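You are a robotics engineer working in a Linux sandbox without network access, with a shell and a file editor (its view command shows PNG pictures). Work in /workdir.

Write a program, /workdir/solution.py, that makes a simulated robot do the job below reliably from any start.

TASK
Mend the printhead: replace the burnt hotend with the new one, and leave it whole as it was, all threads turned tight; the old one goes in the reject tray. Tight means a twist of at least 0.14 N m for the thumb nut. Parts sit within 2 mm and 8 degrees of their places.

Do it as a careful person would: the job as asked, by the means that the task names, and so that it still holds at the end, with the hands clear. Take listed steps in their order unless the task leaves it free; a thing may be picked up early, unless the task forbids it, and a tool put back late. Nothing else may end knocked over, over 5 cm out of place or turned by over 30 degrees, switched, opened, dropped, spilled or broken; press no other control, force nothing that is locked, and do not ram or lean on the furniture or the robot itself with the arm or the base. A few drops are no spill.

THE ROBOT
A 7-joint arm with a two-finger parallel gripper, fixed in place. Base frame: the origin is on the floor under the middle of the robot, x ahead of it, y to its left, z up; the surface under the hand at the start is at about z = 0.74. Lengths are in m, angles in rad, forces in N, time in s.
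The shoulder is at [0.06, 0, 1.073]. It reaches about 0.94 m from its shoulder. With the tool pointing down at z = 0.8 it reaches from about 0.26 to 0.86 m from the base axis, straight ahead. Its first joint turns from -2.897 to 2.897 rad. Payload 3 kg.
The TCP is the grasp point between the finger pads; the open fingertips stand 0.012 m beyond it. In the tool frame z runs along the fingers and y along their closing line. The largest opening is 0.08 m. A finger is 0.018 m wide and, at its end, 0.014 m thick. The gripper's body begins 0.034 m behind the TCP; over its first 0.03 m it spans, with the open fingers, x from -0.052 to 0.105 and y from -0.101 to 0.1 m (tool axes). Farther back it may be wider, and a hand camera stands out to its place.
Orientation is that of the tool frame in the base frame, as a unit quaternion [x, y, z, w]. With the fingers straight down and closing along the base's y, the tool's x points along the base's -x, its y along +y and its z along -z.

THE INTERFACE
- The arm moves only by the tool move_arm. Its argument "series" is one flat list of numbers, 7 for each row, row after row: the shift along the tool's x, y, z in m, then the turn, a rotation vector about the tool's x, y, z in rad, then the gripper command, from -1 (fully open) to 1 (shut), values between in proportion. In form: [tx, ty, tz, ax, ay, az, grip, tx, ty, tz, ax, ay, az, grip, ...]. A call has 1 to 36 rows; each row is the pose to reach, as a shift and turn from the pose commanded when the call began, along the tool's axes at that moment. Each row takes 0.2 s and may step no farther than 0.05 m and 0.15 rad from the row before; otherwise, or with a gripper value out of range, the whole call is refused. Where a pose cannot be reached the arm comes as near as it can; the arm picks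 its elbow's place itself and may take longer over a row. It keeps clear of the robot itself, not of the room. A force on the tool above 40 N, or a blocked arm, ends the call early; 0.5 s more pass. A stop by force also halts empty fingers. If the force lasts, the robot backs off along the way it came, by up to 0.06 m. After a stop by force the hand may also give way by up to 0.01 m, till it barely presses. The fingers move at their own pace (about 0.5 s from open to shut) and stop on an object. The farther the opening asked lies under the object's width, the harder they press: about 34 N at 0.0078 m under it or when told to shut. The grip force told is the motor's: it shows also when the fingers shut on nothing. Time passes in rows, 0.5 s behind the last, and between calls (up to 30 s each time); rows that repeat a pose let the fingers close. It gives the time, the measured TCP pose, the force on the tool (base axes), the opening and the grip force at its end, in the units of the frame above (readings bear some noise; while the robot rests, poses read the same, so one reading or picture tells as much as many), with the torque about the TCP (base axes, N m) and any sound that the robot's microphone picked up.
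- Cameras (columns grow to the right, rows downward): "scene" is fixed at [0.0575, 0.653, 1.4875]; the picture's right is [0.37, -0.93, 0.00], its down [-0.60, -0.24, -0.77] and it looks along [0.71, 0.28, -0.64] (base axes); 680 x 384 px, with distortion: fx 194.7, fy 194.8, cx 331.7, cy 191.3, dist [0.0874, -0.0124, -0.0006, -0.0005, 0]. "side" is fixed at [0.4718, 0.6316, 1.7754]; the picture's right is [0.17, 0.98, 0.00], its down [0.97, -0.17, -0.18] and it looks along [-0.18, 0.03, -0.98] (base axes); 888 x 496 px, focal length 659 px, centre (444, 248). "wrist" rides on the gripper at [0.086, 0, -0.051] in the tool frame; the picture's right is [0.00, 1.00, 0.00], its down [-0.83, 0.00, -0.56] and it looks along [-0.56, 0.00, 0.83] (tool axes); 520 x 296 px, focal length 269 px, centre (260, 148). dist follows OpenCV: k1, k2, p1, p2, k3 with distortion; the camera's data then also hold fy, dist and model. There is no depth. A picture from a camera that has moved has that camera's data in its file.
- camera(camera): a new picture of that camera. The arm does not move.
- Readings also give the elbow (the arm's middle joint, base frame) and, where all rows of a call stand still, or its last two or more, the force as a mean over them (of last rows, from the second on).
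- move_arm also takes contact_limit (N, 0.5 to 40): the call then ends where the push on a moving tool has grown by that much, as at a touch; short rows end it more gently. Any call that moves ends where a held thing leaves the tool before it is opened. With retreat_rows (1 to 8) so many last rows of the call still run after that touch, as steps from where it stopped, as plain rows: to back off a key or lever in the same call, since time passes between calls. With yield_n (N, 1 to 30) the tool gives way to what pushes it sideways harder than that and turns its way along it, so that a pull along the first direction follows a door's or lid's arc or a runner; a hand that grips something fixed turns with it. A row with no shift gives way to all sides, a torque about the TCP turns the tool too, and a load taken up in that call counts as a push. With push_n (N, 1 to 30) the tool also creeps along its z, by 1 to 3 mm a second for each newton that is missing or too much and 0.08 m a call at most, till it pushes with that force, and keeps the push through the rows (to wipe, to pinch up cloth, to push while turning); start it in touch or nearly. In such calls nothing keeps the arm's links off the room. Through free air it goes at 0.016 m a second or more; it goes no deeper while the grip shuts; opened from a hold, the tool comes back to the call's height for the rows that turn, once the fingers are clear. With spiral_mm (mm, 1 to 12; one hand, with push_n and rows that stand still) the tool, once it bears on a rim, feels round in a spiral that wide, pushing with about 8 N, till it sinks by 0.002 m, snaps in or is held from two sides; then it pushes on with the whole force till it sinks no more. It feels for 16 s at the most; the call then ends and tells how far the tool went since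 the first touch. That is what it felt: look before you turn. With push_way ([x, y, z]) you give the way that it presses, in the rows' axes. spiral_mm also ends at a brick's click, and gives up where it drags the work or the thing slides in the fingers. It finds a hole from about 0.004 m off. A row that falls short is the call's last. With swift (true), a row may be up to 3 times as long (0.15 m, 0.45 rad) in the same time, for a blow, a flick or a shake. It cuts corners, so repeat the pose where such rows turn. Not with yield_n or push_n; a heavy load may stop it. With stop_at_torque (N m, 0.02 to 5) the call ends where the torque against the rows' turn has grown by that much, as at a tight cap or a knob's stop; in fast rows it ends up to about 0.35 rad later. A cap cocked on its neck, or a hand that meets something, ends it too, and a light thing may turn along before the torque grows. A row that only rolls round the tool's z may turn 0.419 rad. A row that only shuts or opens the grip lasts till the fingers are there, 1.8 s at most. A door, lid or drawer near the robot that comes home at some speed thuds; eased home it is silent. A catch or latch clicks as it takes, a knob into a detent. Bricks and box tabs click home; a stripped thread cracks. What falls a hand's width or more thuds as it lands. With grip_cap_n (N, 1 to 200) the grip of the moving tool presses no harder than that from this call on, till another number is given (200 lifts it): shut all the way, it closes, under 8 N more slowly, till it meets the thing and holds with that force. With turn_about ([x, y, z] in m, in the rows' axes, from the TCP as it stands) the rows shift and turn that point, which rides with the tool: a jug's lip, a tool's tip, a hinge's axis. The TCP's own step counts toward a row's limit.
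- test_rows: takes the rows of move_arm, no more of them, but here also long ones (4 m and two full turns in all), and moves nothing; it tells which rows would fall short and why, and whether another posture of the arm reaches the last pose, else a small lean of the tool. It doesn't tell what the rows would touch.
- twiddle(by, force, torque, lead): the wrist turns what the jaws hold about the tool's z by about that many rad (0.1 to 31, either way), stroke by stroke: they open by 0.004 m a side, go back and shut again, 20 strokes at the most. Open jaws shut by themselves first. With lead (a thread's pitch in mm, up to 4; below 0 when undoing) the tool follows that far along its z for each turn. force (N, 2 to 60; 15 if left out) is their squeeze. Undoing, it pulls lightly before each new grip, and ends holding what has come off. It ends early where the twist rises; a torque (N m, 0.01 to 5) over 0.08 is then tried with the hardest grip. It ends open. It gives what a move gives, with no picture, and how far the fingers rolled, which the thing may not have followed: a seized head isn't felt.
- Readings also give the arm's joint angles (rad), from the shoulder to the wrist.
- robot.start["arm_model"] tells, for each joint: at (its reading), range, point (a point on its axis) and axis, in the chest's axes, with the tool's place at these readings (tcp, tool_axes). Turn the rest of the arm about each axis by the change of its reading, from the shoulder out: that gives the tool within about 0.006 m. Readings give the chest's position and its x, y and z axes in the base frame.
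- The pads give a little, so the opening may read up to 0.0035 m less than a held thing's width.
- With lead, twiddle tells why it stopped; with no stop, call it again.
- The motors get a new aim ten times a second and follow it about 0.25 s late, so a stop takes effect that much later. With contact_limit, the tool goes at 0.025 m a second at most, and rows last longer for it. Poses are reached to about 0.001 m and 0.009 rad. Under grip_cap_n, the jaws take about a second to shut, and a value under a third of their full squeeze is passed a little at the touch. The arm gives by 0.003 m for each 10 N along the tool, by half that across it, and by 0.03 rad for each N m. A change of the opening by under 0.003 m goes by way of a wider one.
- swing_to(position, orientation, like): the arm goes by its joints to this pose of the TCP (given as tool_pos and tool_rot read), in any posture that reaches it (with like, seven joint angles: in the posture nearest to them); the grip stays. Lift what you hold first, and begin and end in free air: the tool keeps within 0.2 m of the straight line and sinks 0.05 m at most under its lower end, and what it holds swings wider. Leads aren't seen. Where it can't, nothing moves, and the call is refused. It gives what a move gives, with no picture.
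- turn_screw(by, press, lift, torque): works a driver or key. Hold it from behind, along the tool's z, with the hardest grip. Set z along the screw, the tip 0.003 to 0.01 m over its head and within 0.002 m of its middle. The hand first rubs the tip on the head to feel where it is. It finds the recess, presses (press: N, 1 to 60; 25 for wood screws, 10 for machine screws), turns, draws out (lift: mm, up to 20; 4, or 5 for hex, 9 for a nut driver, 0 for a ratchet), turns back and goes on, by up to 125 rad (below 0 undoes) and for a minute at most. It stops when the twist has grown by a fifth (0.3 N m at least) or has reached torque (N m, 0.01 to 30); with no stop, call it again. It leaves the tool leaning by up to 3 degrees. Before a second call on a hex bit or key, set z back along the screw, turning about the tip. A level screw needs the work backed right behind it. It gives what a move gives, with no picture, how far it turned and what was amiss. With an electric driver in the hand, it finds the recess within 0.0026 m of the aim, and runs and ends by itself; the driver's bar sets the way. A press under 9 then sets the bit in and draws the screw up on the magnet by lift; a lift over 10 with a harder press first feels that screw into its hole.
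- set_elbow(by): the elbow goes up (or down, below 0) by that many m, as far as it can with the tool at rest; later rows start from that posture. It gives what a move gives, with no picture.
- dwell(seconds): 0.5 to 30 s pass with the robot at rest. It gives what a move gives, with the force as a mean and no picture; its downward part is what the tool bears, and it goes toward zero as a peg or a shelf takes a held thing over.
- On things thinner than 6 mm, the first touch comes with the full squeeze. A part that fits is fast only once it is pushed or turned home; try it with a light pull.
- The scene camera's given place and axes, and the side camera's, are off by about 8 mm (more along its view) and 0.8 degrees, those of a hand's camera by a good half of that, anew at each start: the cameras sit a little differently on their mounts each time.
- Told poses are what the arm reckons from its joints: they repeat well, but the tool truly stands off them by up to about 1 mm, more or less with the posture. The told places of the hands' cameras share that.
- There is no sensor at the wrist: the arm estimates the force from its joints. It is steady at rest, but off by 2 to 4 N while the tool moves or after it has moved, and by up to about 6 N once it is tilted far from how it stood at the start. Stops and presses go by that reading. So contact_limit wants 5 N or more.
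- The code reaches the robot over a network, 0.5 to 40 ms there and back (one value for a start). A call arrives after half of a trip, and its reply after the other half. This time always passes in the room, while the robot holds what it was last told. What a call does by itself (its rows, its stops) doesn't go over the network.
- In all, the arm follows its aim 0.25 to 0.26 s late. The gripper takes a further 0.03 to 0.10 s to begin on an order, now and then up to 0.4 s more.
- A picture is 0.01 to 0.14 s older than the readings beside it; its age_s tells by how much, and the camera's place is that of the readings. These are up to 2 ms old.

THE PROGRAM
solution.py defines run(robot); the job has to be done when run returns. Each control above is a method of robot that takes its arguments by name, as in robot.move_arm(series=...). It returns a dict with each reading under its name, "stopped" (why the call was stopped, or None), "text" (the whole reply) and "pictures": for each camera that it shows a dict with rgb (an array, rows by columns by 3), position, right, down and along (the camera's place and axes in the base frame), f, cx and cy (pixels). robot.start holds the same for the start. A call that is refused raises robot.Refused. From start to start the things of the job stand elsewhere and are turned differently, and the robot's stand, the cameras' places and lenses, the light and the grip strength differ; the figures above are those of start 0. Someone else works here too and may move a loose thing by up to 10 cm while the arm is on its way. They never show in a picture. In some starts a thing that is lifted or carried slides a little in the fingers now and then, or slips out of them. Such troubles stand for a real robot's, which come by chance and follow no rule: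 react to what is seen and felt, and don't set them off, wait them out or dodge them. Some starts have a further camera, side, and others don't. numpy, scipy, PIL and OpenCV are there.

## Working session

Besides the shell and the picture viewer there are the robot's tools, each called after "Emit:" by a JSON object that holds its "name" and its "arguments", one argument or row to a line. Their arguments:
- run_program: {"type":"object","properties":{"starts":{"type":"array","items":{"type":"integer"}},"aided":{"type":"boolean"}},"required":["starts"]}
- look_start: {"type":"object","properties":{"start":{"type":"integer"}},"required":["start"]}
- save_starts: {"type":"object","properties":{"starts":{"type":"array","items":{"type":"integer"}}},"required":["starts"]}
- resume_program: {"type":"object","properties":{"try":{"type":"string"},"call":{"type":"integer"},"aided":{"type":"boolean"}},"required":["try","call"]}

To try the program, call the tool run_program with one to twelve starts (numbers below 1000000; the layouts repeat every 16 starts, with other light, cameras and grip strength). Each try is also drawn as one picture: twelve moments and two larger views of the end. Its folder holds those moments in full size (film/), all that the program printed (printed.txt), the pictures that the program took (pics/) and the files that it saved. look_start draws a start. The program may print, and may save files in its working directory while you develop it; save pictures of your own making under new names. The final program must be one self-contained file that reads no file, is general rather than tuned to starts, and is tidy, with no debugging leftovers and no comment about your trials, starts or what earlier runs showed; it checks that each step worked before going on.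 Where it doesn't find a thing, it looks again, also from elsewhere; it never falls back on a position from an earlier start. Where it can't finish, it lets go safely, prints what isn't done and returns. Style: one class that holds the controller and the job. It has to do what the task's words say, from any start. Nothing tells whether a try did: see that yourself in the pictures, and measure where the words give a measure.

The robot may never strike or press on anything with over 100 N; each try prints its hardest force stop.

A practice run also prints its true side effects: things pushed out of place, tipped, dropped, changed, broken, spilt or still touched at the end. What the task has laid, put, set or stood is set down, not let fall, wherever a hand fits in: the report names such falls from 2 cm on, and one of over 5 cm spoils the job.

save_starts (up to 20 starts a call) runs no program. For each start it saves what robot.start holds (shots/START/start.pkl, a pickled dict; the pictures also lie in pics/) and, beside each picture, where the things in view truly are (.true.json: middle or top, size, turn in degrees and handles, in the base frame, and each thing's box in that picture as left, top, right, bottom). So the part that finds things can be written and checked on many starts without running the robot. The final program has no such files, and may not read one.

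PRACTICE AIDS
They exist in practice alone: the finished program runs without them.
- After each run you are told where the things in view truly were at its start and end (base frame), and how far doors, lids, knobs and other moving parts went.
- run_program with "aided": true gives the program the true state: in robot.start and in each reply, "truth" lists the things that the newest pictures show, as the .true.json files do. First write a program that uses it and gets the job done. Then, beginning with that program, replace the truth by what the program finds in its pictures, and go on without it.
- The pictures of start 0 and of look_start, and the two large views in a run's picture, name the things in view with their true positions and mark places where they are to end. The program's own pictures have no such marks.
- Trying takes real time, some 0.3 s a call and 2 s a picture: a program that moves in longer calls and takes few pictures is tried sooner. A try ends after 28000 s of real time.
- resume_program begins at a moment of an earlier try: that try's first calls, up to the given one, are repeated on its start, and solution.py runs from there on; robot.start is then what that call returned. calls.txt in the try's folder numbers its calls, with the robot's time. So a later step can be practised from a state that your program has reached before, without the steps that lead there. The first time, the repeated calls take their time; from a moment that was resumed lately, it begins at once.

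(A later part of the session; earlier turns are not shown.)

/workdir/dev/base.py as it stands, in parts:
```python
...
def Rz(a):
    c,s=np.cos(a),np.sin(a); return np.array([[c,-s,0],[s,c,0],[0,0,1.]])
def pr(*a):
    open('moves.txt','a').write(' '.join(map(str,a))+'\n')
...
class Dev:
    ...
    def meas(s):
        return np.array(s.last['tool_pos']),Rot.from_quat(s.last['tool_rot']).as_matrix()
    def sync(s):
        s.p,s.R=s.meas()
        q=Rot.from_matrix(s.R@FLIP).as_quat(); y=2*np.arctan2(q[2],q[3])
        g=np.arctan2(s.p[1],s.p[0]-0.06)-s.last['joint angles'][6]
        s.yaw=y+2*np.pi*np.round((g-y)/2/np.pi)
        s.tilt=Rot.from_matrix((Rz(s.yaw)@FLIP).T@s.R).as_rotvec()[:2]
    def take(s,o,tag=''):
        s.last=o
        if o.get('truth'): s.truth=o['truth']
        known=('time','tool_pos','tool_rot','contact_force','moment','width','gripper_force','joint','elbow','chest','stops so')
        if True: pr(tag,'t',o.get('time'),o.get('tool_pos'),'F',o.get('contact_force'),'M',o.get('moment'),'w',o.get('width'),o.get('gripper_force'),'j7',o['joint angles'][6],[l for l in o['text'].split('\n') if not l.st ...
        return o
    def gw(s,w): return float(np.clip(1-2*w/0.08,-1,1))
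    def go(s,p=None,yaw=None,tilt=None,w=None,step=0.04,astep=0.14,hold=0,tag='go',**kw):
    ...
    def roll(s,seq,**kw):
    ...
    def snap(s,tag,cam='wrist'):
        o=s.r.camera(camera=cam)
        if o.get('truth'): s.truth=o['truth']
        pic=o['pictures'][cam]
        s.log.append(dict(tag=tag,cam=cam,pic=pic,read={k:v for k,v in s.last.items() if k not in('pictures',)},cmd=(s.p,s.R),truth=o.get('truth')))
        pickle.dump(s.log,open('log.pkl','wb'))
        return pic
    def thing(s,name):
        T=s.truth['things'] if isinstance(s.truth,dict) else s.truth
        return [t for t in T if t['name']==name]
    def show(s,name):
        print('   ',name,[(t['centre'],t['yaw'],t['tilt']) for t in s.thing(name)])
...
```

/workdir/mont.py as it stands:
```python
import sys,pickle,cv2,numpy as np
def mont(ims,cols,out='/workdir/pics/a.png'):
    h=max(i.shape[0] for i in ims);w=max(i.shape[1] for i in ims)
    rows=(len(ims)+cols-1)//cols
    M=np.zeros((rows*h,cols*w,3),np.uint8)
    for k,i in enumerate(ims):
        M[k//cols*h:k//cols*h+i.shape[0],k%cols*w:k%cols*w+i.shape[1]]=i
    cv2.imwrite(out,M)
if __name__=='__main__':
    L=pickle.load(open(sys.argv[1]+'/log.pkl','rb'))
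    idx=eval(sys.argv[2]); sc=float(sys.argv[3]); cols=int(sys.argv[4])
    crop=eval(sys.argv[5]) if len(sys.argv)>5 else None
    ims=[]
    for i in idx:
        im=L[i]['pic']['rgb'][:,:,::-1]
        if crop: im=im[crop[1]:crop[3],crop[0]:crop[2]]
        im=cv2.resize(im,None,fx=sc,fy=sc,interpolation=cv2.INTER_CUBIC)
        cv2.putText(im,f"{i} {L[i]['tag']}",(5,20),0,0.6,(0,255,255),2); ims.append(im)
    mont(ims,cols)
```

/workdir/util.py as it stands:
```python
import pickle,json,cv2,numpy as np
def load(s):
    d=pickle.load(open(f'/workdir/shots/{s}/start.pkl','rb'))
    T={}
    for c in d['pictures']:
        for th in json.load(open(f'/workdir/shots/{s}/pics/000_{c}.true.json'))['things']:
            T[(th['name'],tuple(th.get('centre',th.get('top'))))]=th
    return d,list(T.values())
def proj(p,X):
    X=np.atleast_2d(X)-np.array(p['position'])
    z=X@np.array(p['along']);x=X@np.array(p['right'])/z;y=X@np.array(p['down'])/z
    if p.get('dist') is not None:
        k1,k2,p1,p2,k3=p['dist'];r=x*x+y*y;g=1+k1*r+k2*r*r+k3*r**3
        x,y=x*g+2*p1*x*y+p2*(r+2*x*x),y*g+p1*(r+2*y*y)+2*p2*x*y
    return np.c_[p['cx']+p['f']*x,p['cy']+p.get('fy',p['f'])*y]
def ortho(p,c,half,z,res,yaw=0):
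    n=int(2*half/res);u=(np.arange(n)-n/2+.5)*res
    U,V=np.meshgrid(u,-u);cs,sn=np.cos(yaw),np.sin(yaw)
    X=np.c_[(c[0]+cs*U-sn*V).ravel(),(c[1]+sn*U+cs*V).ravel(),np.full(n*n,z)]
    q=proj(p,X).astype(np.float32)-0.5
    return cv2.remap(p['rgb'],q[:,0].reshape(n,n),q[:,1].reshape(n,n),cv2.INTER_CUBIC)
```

```bash
cd /workdir; ls runs; cut -c1-165 runs/010_start7/moves.txt
```

```text
002_start7
003_start7
004_start7
005_start7
006_start7
007_start7
008_start7
010_start7
go t 296.4 [0.6224, 0.047, 0.8596] F [-0.4, 1.1, 0.0] M [-0.07, 0.1, 0.14] w 0.0336 0.1 j7 -0.38 []
go t 297.9 [0.623, 0.0469, 0.7641] F [-0.8, 1.2, -0.1] M [-0.31, 0.03, 0.06] w 0.0336 0.1 j7 -0.353 []
   err [-0.07  0.79  0.9 ] [ 0.08  0.14 -0.12]
fix t 298.8 [0.623, 0.0469, 0.7642] F [-0.7, 1.2, 0.2] M [-0.21, 0.09, 0.01] w 0.0336 0.0 j7 -0.353 []
   err [-0.07  0.79  0.8 ] [ 0.08  0.14 -0.12]
fix t 299.7 [0.6229, 0.048, 0.7643] F [-0.4, 1.8, 0.1] M [-0.16, -0.12, -0.04] w 0.0336 0.0 j7 -0.351 []
   err [ 0.03 -0.31  0.7 ] [ 0.08  0.14 -0.12]
fix t 300.6 [0.6229, 0.048, 0.7643] F [-0.5, 1.8, 0.1] M [-0.12, -0.13, 0.01] w 0.0336 0.0 j7 -0.351 []
go t 301.6 [0.6232, 0.0477, 0.7585] F [-1.0, 2.4, 0.3] M [-0.32, 0.0, 0.14] w 0.0336 0.0 j7 -0.349 []
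go t 303.1 [0.6232, 0.0477, 0.7585] F [-1.1, 2.2, 0.4] M [-0.26, 0.03, 0.16] w 0.021 19.0 j7 -0.349 ['mean force: [-1.18, 2.28, 0.19]']
go t 304.6 [0.6227, 0.0462, 0.8597] F [-0.3, 1.2, -1.8] M [-0.06, 0.13, -0.06] w 0.021 18.4 j7 -0.382 []
go t 308.9 [0.7281, 0.01, 0.8594] F [-0.2, 1.5, -1.0] M [-0.41, -0.08, 0.14] w 0.021 18.5 j7 -2.836 []
go t 310.4 [0.729, 0.0095, 0.7964] F [0.2, 1.3, -1.0] M [0.07, 0.01, 0.05] w 0.021 19.1 j7 -2.812 []
   err [-0.7   0.92  0.6 ] [ 0.34  0.23 -0.31]
fix t 311.4 [0.7283, 0.0105, 0.7965] F [0.6, 1.2, -1.4] M [-0.04, 0.08, 0.11] w 0.021 18.2 j7 -2.81 []
   err [ 0.   -0.08  0.5 ] [ 0.34  0.23 -0.31]
go t 313.5 [0.728, 0.0109, 0.7837] F [0.2, 0.5, -0.1] M [-0.12, 0.01, 0.11] w 0.021 19.0 j7 -2.803 ["stopped in row 8: the force on the tool changed by as much as wa
go t 314.6 [0.7279, 0.0109, 0.7836] F [0.1, 0.8, -0.5] M [-0.19, -0.06, 0.09] w 0.03 0.1 j7 -2.803 ['mean force: [0.04, 0.58, -0.43]']
go t 315.8 [0.7283, 0.0097, 0.8299] F [0.5, 0.6, -0.9] M [-0.3, 0.18, -0.06] w 0.03 0.0 j7 -2.827 []
go t 316.9 [0.7285, 0.0097, 0.8299] F [0.5, 0.7, -1.3] M [-0.22, 0.16, -0.03] w 0.0799 0.0 j7 -2.827 ['mean force: [0.49, 0.56, -1.19]']
go t 320.0 [0.7337, 0.0228, 0.8319] F [0.4, 1.9, -1.2] M [-0.09, 0.1, 0.14] w 0.0799 0.1 j7 -1.396 []
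go t 320.7 [0.7329, 0.0103, 0.8597] F [-0.8, 0.9, -0.6] M [-0.04, -0.09, -0.14] w 0.0799 0.0 j7 -1.428 []
go t 322.6 [0.6038, 0.2192, 0.8588] F [0.0, -0.1, -1.0] M [-0.03, 0.13, -0.09] w 0.0236 0.1 j7 -1.018 []
go t 324.1 [0.6011, 0.2178, 0.762] F [-0.8, 2.0, -0.1] M [-0.24, -0.03, 0.12] w 0.0236 0.2 j7 -0.955 []
   err [0.2 1.4 0.6] [ 0.    0.16 -0.2 ]
fix t 325.1 [0.6011, 0.2192, 0.7618] F [-0.6, 0.5, -0.2] M [-0.22, 0.06, 0.06] w 0.0236 0.0 j7 -0.953 []
   err [0.2 0.  0.8] [ 0.08  0.24 -0.12]
go t 327.0 [0.6012, 0.2192, 0.7618] F [-0.6, 0.4, -0.3] M [-0.14, 0.03, 0.0] w 0.0 0.1 j7 -0.953 ['mean force: [-0.59, 0.43, -0.28]']
go t 328.5 [0.6031, 0.2197, 0.859] F [-1.1, 1.5, -1.4] M [-0.05, -0.21, 0.08] w 0.0 0.0 j7 -1.018 []
go t 330.4 [0.7549, 0.0097, 0.8596] F [-0.6, 2.0, -0.7] M [-0.34, 0.0, -0.16] w 0.0 0.0 j7 -1.429 []
go t 331.7 [0.7546, 0.0097, 0.8144] F [-0.6, 0.6, -1.5] M [-0.23, -0.17, -0.06] w 0.0 0.0 j7 -1.415 []
   err [-0.3   0.63 -0.4 ] [ 0.08  0.24 -0.12]
fix t 332.6 [0.7544, 0.0108, 0.8142] F [-0.3, 0.3, -1.1] M [-0.19, -0.12, -0.08] w 0.0 0.1 j7 -1.414 []
   err [-0.1  -0.47 -0.2 ] [ 0.08  0.24 -0.12]
fix t 333.6 [0.7546, 0.0097, 0.8145] F [-0.6, 0.7, -1.7] M [-0.22, -0.09, -0.12] w 0.0 0.0 j7 -1.415 []
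   err [-0.3   0.63 -0.5 ] [ 0.08  0.24 -0.12]
fix t 334.5 [0.7543, 0.0105, 0.8143] F [-0.5, 0.7, -0.8] M [-0.17, 0.03, 0.02] w 0.0 0.0 j7 -1.414 []
go t 337.0 [0.7542, 0.0105, 0.7997] F [-0.2, 1.6, 0.4] M [-0.13, 0.04, -0.06] w 0.0 0.3 j7 -1.412 ["stopped in row 10: the force on the tool changed by as much as wa
go t 338.1 [0.7542, 0.0105, 0.7998] F [0.1, 0.9, -0.2] M [-0.08, 0.03, -0.02] w 0.02 0.0 j7 -1.412 ['mean force: [0.12, 1.14, -0.11]']
go t 339.2 [0.7545, 0.0101, 0.8594] F [-1.8, 0.4, -1.0] M [-0.16, -0.29, 0.08] w 0.02 0.1 j7 -1.426 []
go t 342.1 [0.5234, 0.1395, 0.8589] F [-0.5, 0.5, -0.7] M [-0.11, -0.09, 0.02] w 0.055 0.0 j7 0.332 []
go t 343.6 [0.5237, 0.1402, 0.7613] F [0.0, 1.2, 0.1] M [-0.19, 0.14, 0.03] w 0.055 0.1 j7 0.361 []
   err [0.06 0.93 1.9 ] [ 0.12  0.34 -0.31]
fix t 344.6 [0.5238, 0.1403, 0.7615] F [-0.4, 1.0, 0.2] M [-0.22, 0.13, 0.11] w 0.055 0.0 j7 0.361 []
   err [-0.04  0.83  1.7 ] [ 0.12  0.34 -0.31]
fix t 345.5 [0.5246, 0.1412, 0.7616] F [-0.3, 0.9, -0.7] M [-0.27, 0.09, 0.02] w 0.055 0.0 j7 0.363 []
   err [-0.84 -0.07  1.6 ] [ 0.12  0.34 -0.31]
fix t 346.4 [0.5237, 0.1411, 0.7618] F [-0.6, 1.1, -0.4] M [-0.36, 0.04, -0.05] w 0.055 0.1 j7 0.363 []
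go t 347.5 [0.5239, 0.1412, 0.7527] F [-0.9, -0.6, 0.3] M [-0.15, -0.01, 0.23] w 0.055 0.0 j7 0.363 ['stopped in row 2: the force on the tool passed its limit at 40 
go t 349.6 [0.5238, 0.1414, 0.7526] F [-0.9, 0.7, 0.2] M [-0.09, 0.21, -0.04] w 0.039 11.9 j7 0.36 ['mean force: [-1.0, 0.63, 0.41]']
go t 351.2 [0.5237, 0.1412, 0.8595] F [-0.6, 1.2, -0.5] M [-0.08, 0.03, 0.03] w 0.039 11.3 j7 0.321 []
go t 353.1 [0.7286, 0.0102, 0.8609] F [-0.8, 0.7, -0.3] M [-0.16, 0.01, 0.11] w 0.039 12.1 j7 0.019 []
go t 354.4 [0.7287, 0.0106, 0.8128] F [-0.7, 0.5, 0.1] M [-0.02, 0.02, 0.03] w 0.039 12.2 j7 0.021 []
   err [-0.4  -0.18 -0.8 ] [ 0. -0.  0.]
fix t 355.3 [0.7276, 0.0105, 0.8127] F [-0.2, 1.2, -0.8] M [-0.15, 0.06, -0.01] w 0.039 12.0 j7 0.021 []
   err [ 0.7  -0.08 -0.7 ] [ 0. -0.  0.]
fix t 356.2 [0.7288, 0.0105, 0.8126] F [-0.5, 0.8, -1.5] M [-0.34, 0.15, 0.0] w 0.039 12.2 j7 0.021 []
   err [-0.5  -0.08 -0.6 ] [ 0. -0.  0.]
fix t 357.1 [0.7289, 0.0105, 0.8128] F [-0.6, 1.2, -1.6] M [-0.42, 0.13, -0.1] w 0.039 11.8 j7 0.021 []
go t 359.3 [0.7286, 0.0102, 0.8002] F [-1.4, 1.4, -0.8] M [-0.08, -0.09, 0.15] w 0.039 12.1 j7 0.021 ["stopped in row 8: the force on the tool changed by as much as 
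go t 360.5 [0.7286, 0.0102, 0.8002] F [-2.0, 0.7, -1.0] M [-0.15, -0.07, 0.08] w 0.048 0.1 j7 0.021 ['mean force: [-1.76, 1.0, -0.97]']
go t 361.4 [0.7277, 0.0105, 0.8592] F [0.0, 0.5, -1.0] M [-0.29, 0.03, -0.1] w 0.048 0.1 j7 0.019 []
go t 362.9 [0.6036, 0.1405, 0.8593] F [-0.1, -0.2, -0.1] M [0.11, -0.09, 0.02] w 0.07 0.0 j7 0.29 []
go t 364.4 [0.6037, 0.1405, 0.7677] F [-0.6, 1.0, 0.7] M [-0.29, 0.05, 0.01] w 0.07 0.1 j7 0.3 []
   err [0.05 0.35 0.3 ] [ 0.11 -0.   -0.09]
fix t 365.3 [0.6037, 0.1405, 0.7677] F [-0.4, 1.0, 0.3] M [-0.27, 0.14, 0.05] w 0.07 0.1 j7 0.3 []
   err [0.05 0.35 0.3 ] [ 0.11 -0.   -0.09]
fix t 366.2 [0.6042, 0.1418, 0.7678] F [-0.7, 0.1, 0.3] M [-0.12, -0.09, -0.1] w 0.07 0.1 j7 0.302 []
   err [-0.45 -0.95  0.2 ] [ 0.11 -0.   -0.09]
fix t 367.1 [0.6037, 0.1406, 0.7677] F [-0.4, 0.9, -0.4] M [-0.13, 0.06, -0.01] w 0.07 0.1 j7 0.3 []
go t 368.2 [0.6035, 0.1404, 0.757] F [-0.9, 1.2, 0.8] M [-0.14, -0.01, 0.02] w 0.07 0.1 j7 0.302 []
go t 370.0 [0.6035, 0.1404, 0.7571] F [-0.7, 0.9, 0.8] M [-0.13, 0.02, -0.03] w 0.0526 19.8 j7 0.3 ['mean force: [-0.72, 1.03, 0.81]']
go t 371.5 [0.6042, 0.1412, 0.8602] F [-0.7, 0.6, 0.5] M [-0.17, -0.11, 0.19] w 0.0526 19.6 j7 0.286 []
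go t 373.0 [0.7338, 0.0108, 0.8602] F [-0.9, 1.9, -0.7] M [-0.36, 0.1, -0.04] w 0.0526 19.7 j7 0.024 []
go t 374.1 [0.7337, 0.0101, 0.8199] F [0.2, 1.6, -0.5] M [-0.24, 0.05, 0.04] w 0.0526 19.6 j7 0.026 []
   err [-0.4  0.3  0.1] [ 0.11 -0.   -0.09]
fix t 375.0 [0.7333, 0.0111, 0.8195] F [-0.4, 0.9, -0.4] M [-0.22, 0.0, 0.13] w 0.0526 19.7 j7 0.026 []
   err [ 0.  -0.7  0.5] [ 0.11 -0.   -0.09]
fix t 375.9 [0.7336, 0.0103, 0.8194] F [0.3, 0.7, -0.6] M [-0.34, 0.1, 0.12] w 0.0526 19.8 j7 0.026 []
   err [-0.3  0.1  0.6] [ 0.11 -0.   -0.09]
fix t 376.9 [0.7328, 0.0101, 0.8194] F [0.4, 0.8, -0.7] M [-0.15, -0.02, 0.0] w 0.0526 19.8 j7 0.026 []
go t 380.0 [0.7331, 0.0102, 0.7991] F [-1.4, 1.1, 0.9] M [-0.18, -0.14, 0.05] w 0.0526 19.9 j7 0.026 ["stopped in row 13: the force on the tool changed by as much as
go t 381.1 [0.7331, 0.0103, 0.7991] F [-0.9, 1.2, 0.1] M [-0.26, -0.13, 0.05] w 0.0646 0.0 j7 0.026 ['mean force: [-1.01, 1.27, 0.14]']
go t 382.3 [0.7333, 0.0103, 0.8598] F [0.3, 1.2, -0.6] M [-0.33, 0.25, -0.04] w 0.0646 0.1 j7 0.024 []
```

```bash
cd /workdir; tail -1 runs/010_start7/calls.txt; cat >> dev/base.py <<'E'
    def aim(s,p,n=3,tol=0.00025):
        p=np.array(p,float); c=p.copy()
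        t=np.array([-p[1],p[0]-0.06,0]); t/=np.linalg.norm(t)
        for _ in range(n):
            back=c+0.003*t+[0,0,0.005]
            P=[back,back,(back+c)/2,c,c]
            rows=[list(s.R.T@(a-s.p))+[0,0,0,s.g] for a in P]
            s.take(s.r.move_arm(series=[float(x) for r in rows for x in r]),'aim'); s.p=c.copy()
            m,R=s.meas(); e=p-m
            pr('   err',(e*1000).round(2),np.degrees(Rot.from_matrix(s.R@R.T).as_rotvec()).round(2))
            if np.linalg.norm(e)<tol: break
            c=c+e
E
cat > dev/e8.py <<'E'
def run(robot):
    d=Dev(robot)
    yaw=np.radians(-90.2); C=np.array([0.7333,0.0104,0])
    H=lambda x,y,z: C+Rz(yaw)@np.array([x,y,z])
    psi=yaw+np.pi/2
    lo,hi=psi-1.5,psi+3.0
    for i,(P,S) in enumerate((((0.541,0.029),(-0.035,0.023)),((0.542,-0.03),(0.035,-0.023)))):
        d.go([P[0],P[1],0.86],psi,(0,0),w=0.036,grip_cap_n=200)
        d.go([P[0],P[1],0.79],step=0.03,hold=1); d.snap('pre'); d.show('thumb nut')
        n=min(d.thing('thumb nut'),key=lambda t:np.hypot(t['centre'][0]-P[0],t['centre'][1]-P[1]))['centre']
        d.go([n[0],n[1],0.79]); d.go([n[0],n[1],0.769],step=0.01); d.aim([n[0],n[1],0.769],4)
        d.go(w=0.0,hold=1,grip_cap_n=20); d.snap('grip')
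        d.go([n[0],n[1],0.86],step=0.03); d.go(H(*S,0.86),hi)
        d.go(H(*S,0.83),step=0.02); d.aim(H(*S,0.829),4); d.snap('over'); d.show('thumb nut')
        d.go(d.p-[0,0,0.014],step=0.001,hold=1,contact_limit=5); d.snap('in'); d.show('thumb nut')
        if i==0:
            for k in range(12):
                o=d.roll([('w',0),('y',lo)],stop_at_torque=0.15,grip_cap_n=20); pr(o['text'])
                d.snap('s'); d.show('thumb nut')
                if o['stopped']: break
                d.go(d.p-[0,0,0.0005],w=0.032)
                d.roll([('w',0.032),('y',hi)])
            o=d.take(robot.twiddle(by=3,torque=0.2,lead=0.8),'tw'); pr(o['text']); d.sync(); d.g=d.gw(o['width'])
        else:
            for k in range(3):
                o=d.take(robot.twiddle(by=31,torque=0.2,lead=0.8),'tw'); pr(o['text']); d.sync(); d.g=d.gw(o['width']);d.snap('s'); d.show('thumb nut')
                if o['stopped']: break
        d.go(w=0.036,hold=1,grip_cap_n=200); d.go(d.p+[0,0,0.04]); d.snap('done'); d.show('thumb nut')
E
cat dev/base.py dev/e8.py > solution.py
```

```text
286 382.3 s camera
```

Emit:
{"name": "resume_program", "arguments": {
  "try": "010_start7",
  "call": 286,
  "aided": true
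}}

```text
start 7: the program ran to its end; ended at 638 s after 63 calls; force stops 1, the hardest at 40 N; side effects: none; picture: runs/011_start7/film.png
truly, at the start (base frame, m): new hotend middle [0.619, 0.045, 0.751], turned 120.0 degrees; hotend clamp middle [0.754, 0.01, 0.783], turned -90.0 degrees; cooling fan middle [0.726, 0.01, 0.792], turned -90.0 degrees; slatted cowl middle [0.733, 0.01, 0.791], turned -90.0 degrees; thumb nut middle [0.756, 0.045, 0.8], turned -90.0 degrees; thumb nut middle [0.71, -0.025, 0.8], turned -90.0 degrees; burnt hotend middle [0.732, 0.01, 0.776], turned -90.0 degrees; head tray top [0.667, -0.138, 0.744], turned -21.0 degrees; levelling knob middle [0.315, 0.362, 0.747], turned 0.0 degrees; levelling knob middle [0.315, 0.442, 0.747], turned 0.0 degrees; rail wheel middle [0.37, 0.518, 0.745], turned 0.0 degrees; levelling knob middle [0.23, 0.362, 0.747], turned 0.0 degrees; rail wheel middle [0.315, 0.518, 0.745], turned 0.0 degrees; levelling knob middle [0.23, 0.442, 0.747], turned 0.0 degrees; rail wheel middle [0.26, 0.518, 0.745], turned 0.0 degrees; tall bed spacer middle [0.358, 0.58, 0.749], turned 0.0 degrees
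truly, at the end (base frame, m): hotend clamp middle [0.621, 0.271, 0.746], turned -90.0 degrees; cooling fan middle [0.726, 0.01, 0.792], turned -91.0 degrees; slatted cowl middle [0.734, 0.009, 0.791], turned -90.0 degrees; thumb nut middle [0.71, -0.025, 0.8], turned 13.0 degrees; thumb nut middle [0.756, 0.045, 0.804], turned 115.0 degrees; burnt hotend middle [0.672, -0.141, 0.755], turned -90.0 degrees; head tray top [0.667, -0.138, 0.744], turned -21.0 degrees; reject tray middle [0.667, -0.138, 0.752], turned -21.0 degrees; hotend rest middle [0.725, 0.18, 0.752], turned -90.0 degrees; planet gear middle [0.72, -0.285, 0.747], turned -56.0 degrees; printhead leaflet middle [1.044, 0.105, 0.873], turned -106.0 degrees; planet gear middle [0.735, -0.36, 0.747], turned -73.0 degrees; ring gear middle [0.86, -0.365, 0.747], turned -90.0 degrees; planet gear middle [0.72, -0.435, 0.747], turned -90.0 degrees
    thumb nut [([0.542, -0.03, 0.754], -133.0, 0), ([0.541, 0.029, 0.754], -163.0, 0)]
    thumb nut [([0.542, -0.03, 0.754], -133.0, 0), ([0.755, 0.045, 0.814], 8.0, 0)]
    thumb nut [([0.542, -0.03, 0.754], -133.0, 0), ([0.756, 0.045, 0.805], 8.0, 0)]
    thumb nut [([0.542, -0.03, 0.754], -133.0, 0), ([0.756, 0.045, 0.805], 110.0, 0)]
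    thumb nut [([0.542, -0.03, 0.754], -133.0, 0), ([0.756, 0.045, 0.804], -73.0, 0)]
    thumb nut [([0.542, -0.03, 0.754], -133.0, 0), ([0.756, 0.045, 0.804], 115.0, 0)]
    thumb nut [([0.542, -0.03, 0.754], -133.0, 0), ([0.756, 0.045, 0.804], 115.0, 0)]
    thumb nut [([0.71, -0.026, 0.814], 39.0, 0), ([0.756, 0.045, 0.804], 115.0, 0)]
    thumb nut [([0.71, -0.025, 0.805], 38.0, 0), ([0.756, 0.045, 0.804], 115.0, 0)]
    thumb nut [([0.71, -0.025, 0.803], -84.0, 0), ([0.756, 0.045, 0.804], 115.0, 0)]
    thumb nut [([0.71, -0.025, 0.801], 95.0, 0), ([0.756, 0.045, 0.804], 115.0, 0)]
    thumb nut [([0.71, -0.025, 0.8], 13.0, 0), ([0.756, 0.045, 0.804], 115.0, 0)]
    thumb nut [([0.71, -0.025, 0.8], 13.0, 0), ([0.756, 0.045, 0.804], 115.0, 0)]
```

```bash
cd /workdir; d=$(ls -d runs/* | tail -1); echo $d; grep -v "^\(time\|tool_\|contact_\|moment\|width\|gripper_\|joint\|elbow\|chest\|stops so\)" $d/moves.txt | cut -c1-330
```

```text
runs/011_start7
go t 383.9 [0.5413, 0.0293, 0.8597] F [-0.8, 0.7, -0.3] M [-0.29, 0.02, 0.06] w 0.0356 0.0 j7 0.073 []
go t 385.2 [0.5416, 0.0293, 0.7905] F [-1.0, 1.2, -0.5] M [-0.29, -0.04, -0.12] w 0.0356 0.1 j7 0.084 []
go t 386.0 [0.5416, 0.0293, 0.7904] F [-1.3, 1.3, -1.0] M [-0.25, -0.09, -0.04] w 0.0356 0.1 j7 0.084 ['mean force: [-1.18, 1.31, -0.78]']
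go t 387.1 [0.5415, 0.0291, 0.769] F [-0.8, 1.0, -0.7] M [-0.1, 0.14, 0.15] w 0.0356 0.1 j7 0.086 []
aim t 388.6 [0.5415, 0.0296, 0.7692] F [-0.3, 0.8, 0.2] M [-0.15, -0.03, 0.11] w 0.0356 0.0 j7 0.087 []
   err [-0.5 -0.6 -0.2] [ 0.23 -0.   -0.09]
aim t 390.1 [0.5412, 0.0293, 0.7687] F [-0.8, 3.2, 0.4] M [-0.33, -0.15, 0.1] w 0.0356 0.1 j7 0.086 []
   err [-0.2 -0.3  0.3] [ 0.23 -0.   -0.09]
aim t 391.6 [0.5412, 0.0284, 0.7688] F [-1.8, 2.0, -0.4] M [-0.22, -0.08, 0.22] w 0.0356 0.0 j7 0.084 []
   err [-0.2  0.6  0.2] [ 0.23 -0.   -0.09]
aim t 393.1 [0.5408, 0.029, 0.7689] F [-0.7, 1.2, -0.1] M [-0.24, 0.1, 0.07] w 0.0356 0.0 j7 0.086 []
   err [0.2 0.  0.1] [ 0.23 -0.   -0.09]
go t 394.8 [0.5408, 0.029, 0.769] F [-1.0, 1.1, -0.4] M [-0.19, 0.05, 0.07] w 0.0206 19.5 j7 0.086 ['mean force: [-0.94, 1.18, -0.42]']
go t 396.2 [0.5416, 0.0297, 0.8603] F [-0.5, 1.1, -0.5] M [-0.25, -0.08, 0.07] w 0.0206 19.2 j7 0.077 []
go t 400.7 [0.7375, 0.0441, 0.8602] F [-0.5, 0.0, 0.3] M [-0.18, 0.02, 0.08] w 0.0206 19.0 j7 -2.435 []
go t 401.6 [0.757, 0.0456, 0.8602] F [0.6, 0.9, -0.7] M [-0.2, 0.03, 0.06] w 0.0206 19.5 j7 -2.69 []
go t 402.5 [0.757, 0.0459, 0.83] F [-0.4, 1.4, -1.7] M [-0.31, -0.03, 0.07] w 0.0206 19.0 j7 -2.684 []
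aim t 404.0 [0.7573, 0.0463, 0.8291] F [-1.0, 0.9, 0.4] M [-0.33, -0.02, 0.1] w 0.0206 19.5 j7 -2.684 []
   err [-0.88 -0.98 -0.1 ] [ 0.11 -0.12 -0.05]
aim t 405.5 [0.7565, 0.045, 0.8295] F [-1.1, 1.9, -1.1] M [-0.05, -0.03, 0.2] w 0.0206 19.8 j7 -2.684 []
   err [-0.08  0.32 -0.5 ] [ 0.1  -0.24 -0.05]
aim t 407.0 [0.7565, 0.0447, 0.8285] F [-1.5, 0.1, -0.9] M [0.04, -0.08, 0.13] w 0.0206 19.1 j7 -2.684 []
   err [-0.08  0.62  0.5 ] [ 0.1  -0.24 -0.05]
aim t 408.5 [0.7562, 0.0461, 0.829] F [0.2, 0.7, -1.1] M [-0.22, 0.14, 0.08] w 0.0206 19.5 j7 -2.683 []
   err [ 0.22 -0.78  0.  ] [ 0.11 -0.12 -0.05]
go t 411.5 [0.7564, 0.0457, 0.8205] F [-0.9, 1.3, 0.3] M [-0.24, 0.2, 0.19] w 0.0205 19.0 j7 -2.681 ["stopped in row 12: the force on the tool changed by as much as was asked; the commanded pose now lies on the row's line, as far along as the tool got"]
roll t 414.4 [0.7562, 0.0458, 0.82] F [-0.1, 2.7, -2.6] M [-0.23, 0.05, -0.02] w 0.0205 18.5 j7 1.358 []
go t 415.3 [0.7562, 0.0458, 0.8201] F [-0.2, 1.3, -0.8] M [-0.31, 0.09, 0.13] w 0.0315 0.1 j7 1.372 []
roll t 418.2 [0.756, 0.0459, 0.8201] F [-0.6, 0.9, -0.4] M [-0.32, -0.08, -0.04] w 0.0315 0.0 j7 -2.677 []
roll t 422.7 [0.7565, 0.0454, 0.8196] F [-1.4, 1.6, -1.1] M [-0.27, -0.02, 0.0] w 0.021 17.9 j7 0.188 ['stopped in row 10: the torque grew by the amount asked; the commanded pose is now the measured one']
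stopped in row 10: the torque grew by the amount asked; the commanded pose is now the measured one
tw t 438.2 [0.7564, 0.0461, 0.8189] F [-0.9, 1.4, -2.2] M [-0.19, -0.2, 0.0] w 0.0333 0.1 j7 1.011 ['mean force: [-1.05, 1.34, -1.99]', 'fingers rolled: 3.002', 'strokes: 3']
mean force: [-1.05, 1.34, -1.99]
fingers rolled: 3.002
strokes: 3
go t 439.1 [0.7564, 0.046, 0.8189] F [-1.0, 1.2, -2.2] M [-0.16, -0.16, -0.04] w 0.0363 0.0 j7 1.011 ['mean force: [-0.93, 1.29, -2.2]']
go t 439.8 [0.7556, 0.0459, 0.859] F [-0.6, 1.4, -0.6] M [-0.28, -0.03, 0.15] w 0.0363 0.1 j7 1.021 []
go t 442.1 [0.5417, -0.0301, 0.8604] F [0.1, 2.1, -0.5] M [-0.34, 0.05, 0.05] w 0.0363 0.0 j7 -0.105 []
go t 443.4 [0.5413, -0.0301, 0.7902] F [-0.2, 1.4, -0.4] M [-0.31, -0.06, 0.05] w 0.0363 0.0 j7 -0.152 []
go t 444.2 [0.5414, -0.0301, 0.7904] F [-0.3, 1.1, -0.2] M [-0.26, -0.04, 0.07] w 0.0363 0.0 j7 -0.152 ['mean force: [-0.21, 1.2, -0.28]']
go t 445.3 [0.5419, -0.0302, 0.7691] F [-0.2, 2.0, -0.5] M [-0.31, -0.09, 0.06] w 0.0363 0.1 j7 -0.164 []
aim t 446.8 [0.5419, -0.0301, 0.7694] F [0.2, 1.2, 0.0] M [-0.31, 0.21, 0.23] w 0.0363 0.2 j7 -0.162 []
   err [ 0.1  0.1 -0.4] [0.   0.   0.14]
aim t 448.3 [0.5415, -0.0302, 0.7695] F [-0.5, 1.2, -0.5] M [-0.35, -0.11, -0.03] w 0.0363 0.1 j7 -0.162 []
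   err [ 0.5  0.2 -0.5] [0.   0.   0.14]
aim t 449.8 [0.5419, -0.0303, 0.7685] F [-0.4, 1.6, 0.0] M [-0.15, -0.13, 0.2] w 0.0363 0.0 j7 -0.164 []
   err [0.1 0.3 0.5] [0.   0.   0.14]
aim t 451.3 [0.542, -0.0299, 0.7695] F [-0.7, 1.0, 0.4] M [-0.25, -0.08, -0.01] w 0.0363 0.0 j7 -0.161 []
   err [ 0.  -0.1 -0.5] [0.   0.   0.14]
go t 453.0 [0.542, -0.0299, 0.7695] F [-1.2, 1.5, 0.2] M [-0.09, -0.23, -0.02] w 0.0205 17.5 j7 -0.161 ['mean force: [-1.0, 1.42, 0.34]']
go t 454.4 [0.5411, -0.0302, 0.8605] F [-0.3, 1.3, -1.8] M [-0.2, 0.2, 0.07] w 0.0205 18.1 j7 -0.101 []
go t 458.9 [0.6949, -0.025, 0.8598] F [-0.6, -0.9, -0.6] M [-0.11, 0.0, 0.15] w 0.0205 17.6 j7 -2.601 []
go t 459.8 [0.7104, -0.0246, 0.8609] F [-0.4, 0.7, -1.4] M [-0.37, -0.17, -0.05] w 0.0205 17.2 j7 -2.843 []
go t 460.7 [0.7105, -0.025, 0.8306] F [-0.7, 1.4, 0.0] M [-0.21, -0.06, 0.03] w 0.0205 17.2 j7 -2.85 []
aim t 462.2 [0.7104, -0.0246, 0.8292] F [-1.4, 0.7, -1.1] M [-0.12, -0.17, 0.2] w 0.0205 17.5 j7 -2.847 []
   err [-0.22  0.08 -0.2 ] [ 0.34 -0.02 -0.05]
aim t 463.7 [0.7103, -0.0247, 0.8294] F [-1.3, 0.7, -1.2] M [-0.21, -0.02, -0.1] w 0.0205 17.5 j7 -2.847 []
   err [-0.12  0.18 -0.4 ] [ 0.34 -0.02 -0.05]
aim t 465.2 [0.7099, -0.0248, 0.8287] F [-0.4, 1.0, -0.2] M [-0.36, 0.06, -0.03] w 0.0205 17.6 j7 -2.847 []
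   err [0.28 0.28 0.3 ] [ 0.34 -0.02 -0.05]
aim t 466.7 [0.7104, -0.0247, 0.8287] F [-0.2, 1.2, -0.5] M [-0.1, -0.08, 0.23] w 0.0205 18.1 j7 -2.847 []
   err [-0.22  0.18  0.3 ] [ 0.34 -0.02 -0.05]
go t 469.2 [0.7104, -0.0245, 0.8206] F [0.4, 1.0, 0.5] M [-0.15, -0.08, 0.13] w 0.0205 17.5 j7 -2.843 ["stopped in row 10: the force on the tool changed by as much as was asked; the commanded pose now lies on the row's line, as far along as the tool got"]
tw t 532.2 [0.7105, -0.0243, 0.8164] F [0.6, 0.8, -1.4] M [-0.15, 0.12, -0.07] w 0.0327 0.0 j7 1.937 ['mean force: [0.58, 0.69, -1.28]', 'fingers rolled: 20.944', 'strokes: 7']
mean force: [0.58, 0.69, -1.28]
fingers rolled: 20.944
strokes: 7
tw t 592.0 [0.7102, -0.0251, 0.815] F [-0.3, 1.3, -0.7] M [-0.15, 0.12, -0.08] w 0.0327 0.0 j7 1.95 ['mean force: [-0.53, 1.11, -0.44]', 'fingers rolled: 15.708', 'strokes: 6']
mean force: [-0.53, 1.11, -0.44]
fingers rolled: 15.708
strokes: 6
tw t 636.7 [0.7102, -0.025, 0.8152] F [0.8, 1.9, -1.4] M [-0.28, 0.15, 0.06] w 0.0326 0.0 j7 -0.853 ['mean force: [0.75, 1.76, -1.1]', 'fingers rolled: 4.102', 'strokes: 5', 'stopped: the twist at the wrist rose to the torque asked for']
mean force: [0.75, 1.76, -1.1]
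fingers rolled: 4.102
strokes: 5
stopped: the twist at the wrist rose to the torque asked for
go t 637.6 [0.7102, -0.025, 0.8152] F [0.5, 2.0, -1.3] M [-0.26, 0.04, 0.08] w 0.0356 0.2 j7 -0.853 ['mean force: [0.58, 2.06, -1.29]']
go t 638.3 [0.7101, -0.0242, 0.8547] F [0.0, 0.4, -1.5] M [-0.02, 0.05, 0.06] w 0.0356 0.1 j7 -0.862 []
```

```bash
cd /workdir; tail -1 runs/011_start7/calls.txt; cat > dev/e9.py <<'E'
def run(robot):
    d=Dev(robot)
    def twist(tag,n=10,sec=0.5):
        M=[]
        for _ in range(n):
            d.last=robot.dwell(seconds=sec); M.append(d.last['moment'])
        M=np.array(M); pr(tag,'Mz',M[:,2].mean().round(3),'sd',M.std(0).round(3),'j7',d.last['joint angles'][6],'yaw',round(d.yaw,3),'w',d.last['width'],d.last['gripper_force'],d.last.get('sound'))
    def nut():
        d.snap('n'); pr('   ',[(t['centre'],t['yaw']) for t in d.thing('thumb nut') if t['centre'][1]<0])
    d.g=d.gw(0.036)
    d.go([0.7102,-0.0248,0.8152],step=0.02,hold=1)
    twist('open'); twist('open long',5,3); pr(d.last['text']); pr(d.last.keys())
    d.go(w=0.0,hold=1,grip_cap_n=200); twist('shut'); nut()
    for k in range(12):
        d.roll([('y',d.yaw-0.04)]); twist('cw')
        if k%2: nut()
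    d.go(w=0.034,hold=1); twist('open'); d.go(w=0.0,hold=1); twist('shut'); nut()
    for k in range(12):
        d.roll([('y',d.yaw+0.06)]); twist('ccw',8)
        if k%2: nut()
    d.go(w=0.034,hold=1); d.go(d.p+[0,0,0.04])
E
cat dev/base.py dev/e9.py > solution.py
```

```text
349 638.3 s camera
```

Emit:
{"name": "resume_program", "arguments": {
  "try": "011_start7",
  "call": 349,
  "aided": true
}}

```text
start 7: the program ran to its end; ended at 936 s after 305 calls; force stops 0; side effects: none; picture: runs/012_start7/film.png
truly, at the start (base frame, m): new hotend middle [0.619, 0.045, 0.751], turned 120.0 degrees; hotend clamp middle [0.754, 0.01, 0.783], turned -90.0 degrees; cooling fan middle [0.726, 0.01, 0.792], turned -90.0 degrees; slatted cowl middle [0.733, 0.01, 0.791], turned -90.0 degrees; thumb nut middle [0.756, 0.045, 0.8], turned -90.0 degrees; thumb nut middle [0.71, -0.025, 0.8], turned -90.0 degrees; burnt hotend middle [0.732, 0.01, 0.776], turned -90.0 degrees; head tray top [0.667, -0.138, 0.744], turned -21.0 degrees; levelling knob middle [0.315, 0.362, 0.747], turned 0.0 degrees; levelling knob middle [0.315, 0.442, 0.747], turned 0.0 degrees; rail wheel middle [0.37, 0.518, 0.745], turned 0.0 degrees; levelling knob middle [0.23, 0.362, 0.747], turned 0.0 degrees; rail wheel middle [0.315, 0.518, 0.745], turned 0.0 degrees; levelling knob middle [0.23, 0.442, 0.747], turned 0.0 degrees; rail wheel middle [0.26, 0.518, 0.745], turned 0.0 degrees; tall bed spacer middle [0.358, 0.58, 0.749], turned 0.0 degrees
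truly, at the end (base frame, m): hotend clamp middle [0.621, 0.271, 0.746], turned -90.0 degrees; cooling fan middle [0.726, 0.01, 0.792], turned -91.0 degrees; slatted cowl middle [0.734, 0.009, 0.791], turned -90.0 degrees; thumb nut middle [0.71, -0.025, 0.8], turned 19.0 degrees; thumb nut middle [0.756, 0.045, 0.804], turned 115.0 degrees; burnt hotend middle [0.672, -0.141, 0.755], turned -90.0 degrees; head tray top [0.667, -0.138, 0.744], turned -21.0 degrees; reject tray middle [0.667, -0.138, 0.752], turned -21.0 degrees; hotend rest middle [0.725, 0.18, 0.752], turned -90.0 degrees; planet gear middle [0.72, -0.285, 0.747], turned -56.0 degrees; planet gear middle [0.735, -0.36, 0.747], turned -73.0 degrees; printhead leaflet middle [1.044, 0.105, 0.873], turned -106.0 degrees; ring gear middle [0.86, -0.365, 0.747], turned -90.0 degrees; planet gear middle [0.72, -0.435, 0.747], turned -90.0 degrees
```

```bash
cd /workdir; d=$(ls -d runs/* | tail -1); echo $d; cut -c1-230 $d/moves.txt
```

```text
runs/012_start7
go t 639.5 [0.7102, -0.0257, 0.8156] F [0.1, 0.6, 0.8] M [-0.14, -0.05, 0.06] w 0.0356 0.0 j7 -0.855 []
open Mz 0.016 sd [0.033 0.025 0.02 ] j7 -0.855 yaw 0.911 w 0.0356 0.1 None
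open long Mz -0.022 sd [0.014 0.027 0.019] j7 -0.855 yaw 0.911 w 0.0356 0.0 None
time: 667.0
tool_pos: [0.7102, -0.0256, 0.8157]
tool_rot: [-0.44, 0.898, 0.002, 0.006]
contact_force: [-0.1, 1.0, 0.9]
mean force: [-0.23, 1.01, 0.8]
moment: [-0.22, -0.12, 0.01]
width: 0.0356
gripper_force: 0.0
joint angles: [-0.204, 0.668, 0.173, 1.813, -0.159, 0.665, -0.855]
elbow: [0.317, -0.039, 1.2709]
chest position: [-0.0002, -0.0001, 1.0731]
chest axes: [[1.0, 0.0, 0.0], [0.0, 1.0, 0.0], [0.0, 0.0, 1.0]]
stops so far: 1, the hardest at 40 N
dict_keys(['stopped', 'text', 'time', 'tool_pos', 'tool_rot', 'contact_force', 'mean force', 'moment', 'width', 'gripper_force', 'joint angles', 'elbow', 'chest position', 'chest axes', 'stops so far', 'truth', 'pictures'])
go t 668.1 [0.7098, -0.0252, 0.8157] F [-2.3, 2.3, 0.3] M [-0.23, -0.22, -0.11] w 0.0203 41.2 j7 -0.855 ['mean force: [-1.67, 1.64, 0.96]']
shut Mz 0.004 sd [0.092 0.09  0.032] j7 -0.857 yaw 0.911 w 0.0203 41.4 None
    [([0.71, -0.025, 0.8], 13.0)]
roll t 678.9 [0.7098, -0.0252, 0.8157] F [-1.7, 1.4, -0.7] M [0.05, -0.04, 0.22] w 0.0203 41.1 j7 -0.827 []
cw Mz 0.07 sd [0.117 0.163 0.062] j7 -0.824 yaw 0.871 w 0.0203 40.9 None
roll t 689.6 [0.7096, -0.0251, 0.8158] F [-1.1, 0.4, -0.6] M [-0.21, -0.18, 0.25] w 0.0203 41.7 j7 -0.794 []
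cw Mz 0.096 sd [0.133 0.116 0.073] j7 -0.789 yaw 0.831 w 0.0203 41.1 None
    [([0.71, -0.025, 0.8], 9.0)]
roll t 700.3 [0.7096, -0.0251, 0.8158] F [-2.7, -0.2, -0.5] M [-0.09, -0.26, 0.2] w 0.0203 41.1 j7 -0.756 []
cw Mz -0.017 sd [0.071 0.175 0.068] j7 -0.749 yaw 0.791 w 0.0203 41.7 None
roll t 711.0 [0.7096, -0.0251, 0.8158] F [-2.1, 1.0, -0.6] M [0.01, -0.05, 0.38] w 0.0203 41.2 j7 -0.726 []
cw Mz 0.156 sd [0.085 0.178 0.074] j7 -0.714 yaw 0.751 w 0.0203 41.7 None
    [([0.71, -0.025, 0.8], 4.0)]
roll t 721.8 [0.7096, -0.0251, 0.8158] F [-3.6, 0.8, -0.8] M [-0.15, 0.08, 0.5] w 0.0203 41.1 j7 -0.689 []
cw Mz 0.142 sd [0.163 0.103 0.07 ] j7 -0.682 yaw 0.711 w 0.0203 41.5 None
roll t 732.5 [0.7096, -0.0249, 0.8158] F [-4.8, 0.3, -1.1] M [-0.11, 0.08, 0.52] w 0.0203 40.4 j7 -0.654 []
cw Mz 0.13 sd [0.15  0.131 0.15 ] j7 -0.648 yaw 0.671 w 0.0202 41.4 None
    [([0.71, -0.025, 0.8], -1.0)]
roll t 743.3 [0.7098, -0.0248, 0.8159] F [-1.6, 0.5, 2.3] M [-0.07, -0.15, 0.38] w 0.0203 41.0 j7 -0.614 []
cw Mz 0.102 sd [0.101 0.155 0.089] j7 -0.607 yaw 0.631 w 0.0203 41.3 None
roll t 754.0 [0.7096, -0.0249, 0.8159] F [-0.2, 1.9, 0.6] M [-0.03, 0.11, 0.45] w 0.0205 40.7 j7 -0.585 []
cw Mz 0.162 sd [0.176 0.147 0.07 ] j7 -0.576 yaw 0.591 w 0.0205 40.8 None
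    [([0.71, -0.025, 0.8], -3.0)]
roll t 764.8 [0.7098, -0.0247, 0.8159] F [-2.3, 2.0, 0.8] M [-0.13, -0.03, 0.41] w 0.0205 40.9 j7 -0.545 []
cw Mz 0.147 sd [0.064 0.11  0.069] j7 -0.541 yaw 0.551 w 0.0205 40.2 None
roll t 775.5 [0.7095, -0.0249, 0.8159] F [-0.8, 2.5, 1.2] M [-0.11, 0.08, 0.33] w 0.0206 40.9 j7 -0.515 []
cw Mz 0.11 sd [0.146 0.114 0.111] j7 -0.506 yaw 0.511 w 0.0206 41.2 None
    [([0.71, -0.025, 0.8], -4.0)]
roll t 786.2 [0.7097, -0.0248, 0.8159] F [-2.0, 4.1, 0.3] M [-0.12, -0.01, 0.22] w 0.0206 41.0 j7 -0.48 []
cw Mz 0.096 sd [0.119 0.118 0.088] j7 -0.471 yaw 0.471 w 0.0206 41.3 None
roll t 797.0 [0.7095, -0.0248, 0.8159] F [-1.7, 2.9, -0.2] M [-0.09, -0.08, 0.3] w 0.0206 41.2 j7 -0.443 []
cw Mz 0.077 sd [0.116 0.141 0.1  ] j7 -0.436 yaw 0.431 w 0.0206 41.4 None
    [([0.71, -0.025, 0.8], -4.0)]
go t 808.6 [0.7095, -0.0248, 0.8158] F [-1.8, 1.4, -0.8] M [-0.16, -0.01, -0.01] w 0.0346 0.0 j7 -0.436 ['mean force: [-1.7, 1.5, -0.78]']
open Mz 0.022 sd [0.076 0.036 0.046] j7 -0.436 yaw 0.431 w 0.0346 0.1 None
go t 819.7 [0.7095, -0.0248, 0.8159] F [-0.7, 0.9, 0.4] M [-0.01, 0.25, 0.09] w 0.0206 41.7 j7 -0.436 ['mean force: [-1.41, 1.01, -0.16]']
shut Mz -0.005 sd [0.145 0.152 0.064] j7 -0.435 yaw 0.431 w 0.0206 41.4 None
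    [([0.71, -0.025, 0.8], -4.0)]
roll t 830.4 [0.7096, -0.0248, 0.8159] F [-0.7, 4.0, 0.3] M [-0.31, -0.07, -0.16] w 0.0206 41.0 j7 -0.478 []
ccw Mz 0.048 sd [0.057 0.1   0.145] j7 -0.487 yaw 0.491 w 0.0206 41.0 None
roll t 839.2 [0.7095, -0.0249, 0.8159] F [-2.8, 3.0, 1.4] M [-0.25, 0.13, -0.35] w 0.0206 41.4 j7 -0.534 []
ccw Mz 0.101 sd [0.145 0.149 0.083] j7 -0.543 yaw 0.551 w 0.0205 41.1 None
    [([0.71, -0.025, 0.8], -4.0)]
roll t 847.9 [0.7099, -0.0247, 0.8159] F [-2.6, 4.2, -0.4] M [-0.24, 0.02, -0.09] w 0.0204 41.6 j7 -0.586 []
ccw Mz 0.057 sd [0.085 0.119 0.077] j7 -0.593 yaw 0.611 w 0.0203 41.3 None
roll t 856.6 [0.7101, -0.0246, 0.8159] F [-0.2, 4.6, 0.4] M [-0.16, 0.34, 0.11] w 0.0203 40.6 j7 -0.641 []
ccw Mz 0.099 sd [0.095 0.164 0.062] j7 -0.648 yaw 0.671 w 0.0203 41.1 None
    [([0.71, -0.025, 0.8], -3.0)]
roll t 865.4 [0.7099, -0.0248, 0.8159] F [0.0, 5.5, 0.0] M [-0.11, 0.2, -0.03] w 0.0202 41.2 j7 -0.691 []
ccw Mz -0.008 sd [0.119 0.125 0.079] j7 -0.698 yaw 0.731 w 0.0202 40.9 None
roll t 874.1 [0.7099, -0.0249, 0.8159] F [-2.9, 4.2, 1.8] M [-0.22, -0.09, -0.28] w 0.0202 40.9 j7 -0.747 []
ccw Mz -0.026 sd [0.119 0.186 0.094] j7 -0.756 yaw 0.791 w 0.0202 40.6 None
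    [([0.71, -0.025, 0.8], -1.0)]
roll t 882.8 [0.7099, -0.0249, 0.8159] F [0.8, 3.4, -0.1] M [-0.11, 0.13, -0.25] w 0.0203 41.1 j7 -0.796 []
ccw Mz 0.029 sd [0.072 0.169 0.076] j7 -0.801 yaw 0.851 w 0.0202 41.5 None
roll t 891.6 [0.7099, -0.0249, 0.816] F [-1.0, 3.1, 0.4] M [-0.15, -0.11, -0.21] w 0.0202 41.3 j7 -0.852 []
ccw Mz 0.015 sd [0.068 0.182 0.091] j7 -0.857 yaw 0.911 w 0.0202 40.8 None
    [([0.71, -0.025, 0.8], 5.0)]
roll t 900.3 [0.7099, -0.0249, 0.816] F [0.3, 2.5, -1.2] M [-0.17, 0.05, -0.07] w 0.0202 41.9 j7 -0.902 []
ccw Mz 0.006 sd [0.128 0.187 0.064] j7 -0.909 yaw 0.971 w 0.0202 41.3 None
roll t 909.0 [0.7099, -0.025, 0.816] F [1.8, 1.9, -0.3] M [-0.08, -0.08, -0.09] w 0.0202 40.8 j7 -0.958 []
ccw Mz 0.03 sd [0.094 0.169 0.118] j7 -0.962 yaw 1.031 w 0.0202 40.9 None
    [([0.71, -0.025, 0.8], 12.0)]
roll t 917.8 [0.71, -0.025, 0.8159] F [-3.1, -0.7, 1.0] M [-0.07, -0.06, -0.13] w 0.0202 40.9 j7 -1.016 []
ccw Mz -0.001 sd [0.064 0.047 0.056] j7 -1.018 yaw 1.091 w 0.0202 41.5 None
roll t 926.5 [0.71, -0.025, 0.8159] F [-2.1, 0.8, 1.2] M [-0.05, 0.04, -0.07] w 0.0202 41.1 j7 -1.066 []
ccw Mz 0.057 sd [0.052 0.184 0.063] j7 -1.07 yaw 1.151 w 0.0202 41.2 None
    [([0.71, -0.025, 0.8], 19.0)]
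go t 935.6 [0.71, -0.025, 0.8159] F [-0.8, 1.3, -0.5] M [-0.32, 0.02, -0.06] w 0.0342 0.0 j7 -1.07 ['mean force: [-0.77, 1.07, -0.5]']
go t 936.4 [0.7096, -0.0253, 0.8545] F [-0.5, 2.1, -1.0] M [-0.21, -0.01, 0.06] w 0.0342 0.1 j7 -1.082 []
```

```bash
cd /workdir; python3 - <<'E'
from util import *
from mont import mont
ims=[]
for s in range(16):
    d,T=load(s)
    h=[t for t in T if t['name']=='new hotend'][0]
    c=[t for t in T if t['name']=='slatted cowl'][0]
    im=ortho(d['pictures']['side'],h['centre'],0.11,0.75,0.00052,np.radians(c['yaw']))[:,:,::-1].copy()
    cv2.putText(im,f"{s} roll {h['tilt']} z {h['centre'][2]}",(5,20),0,0.6,(0,255,255),2); ims.append(im)
mont(ims,4)
E
```

```text
(no output)
```

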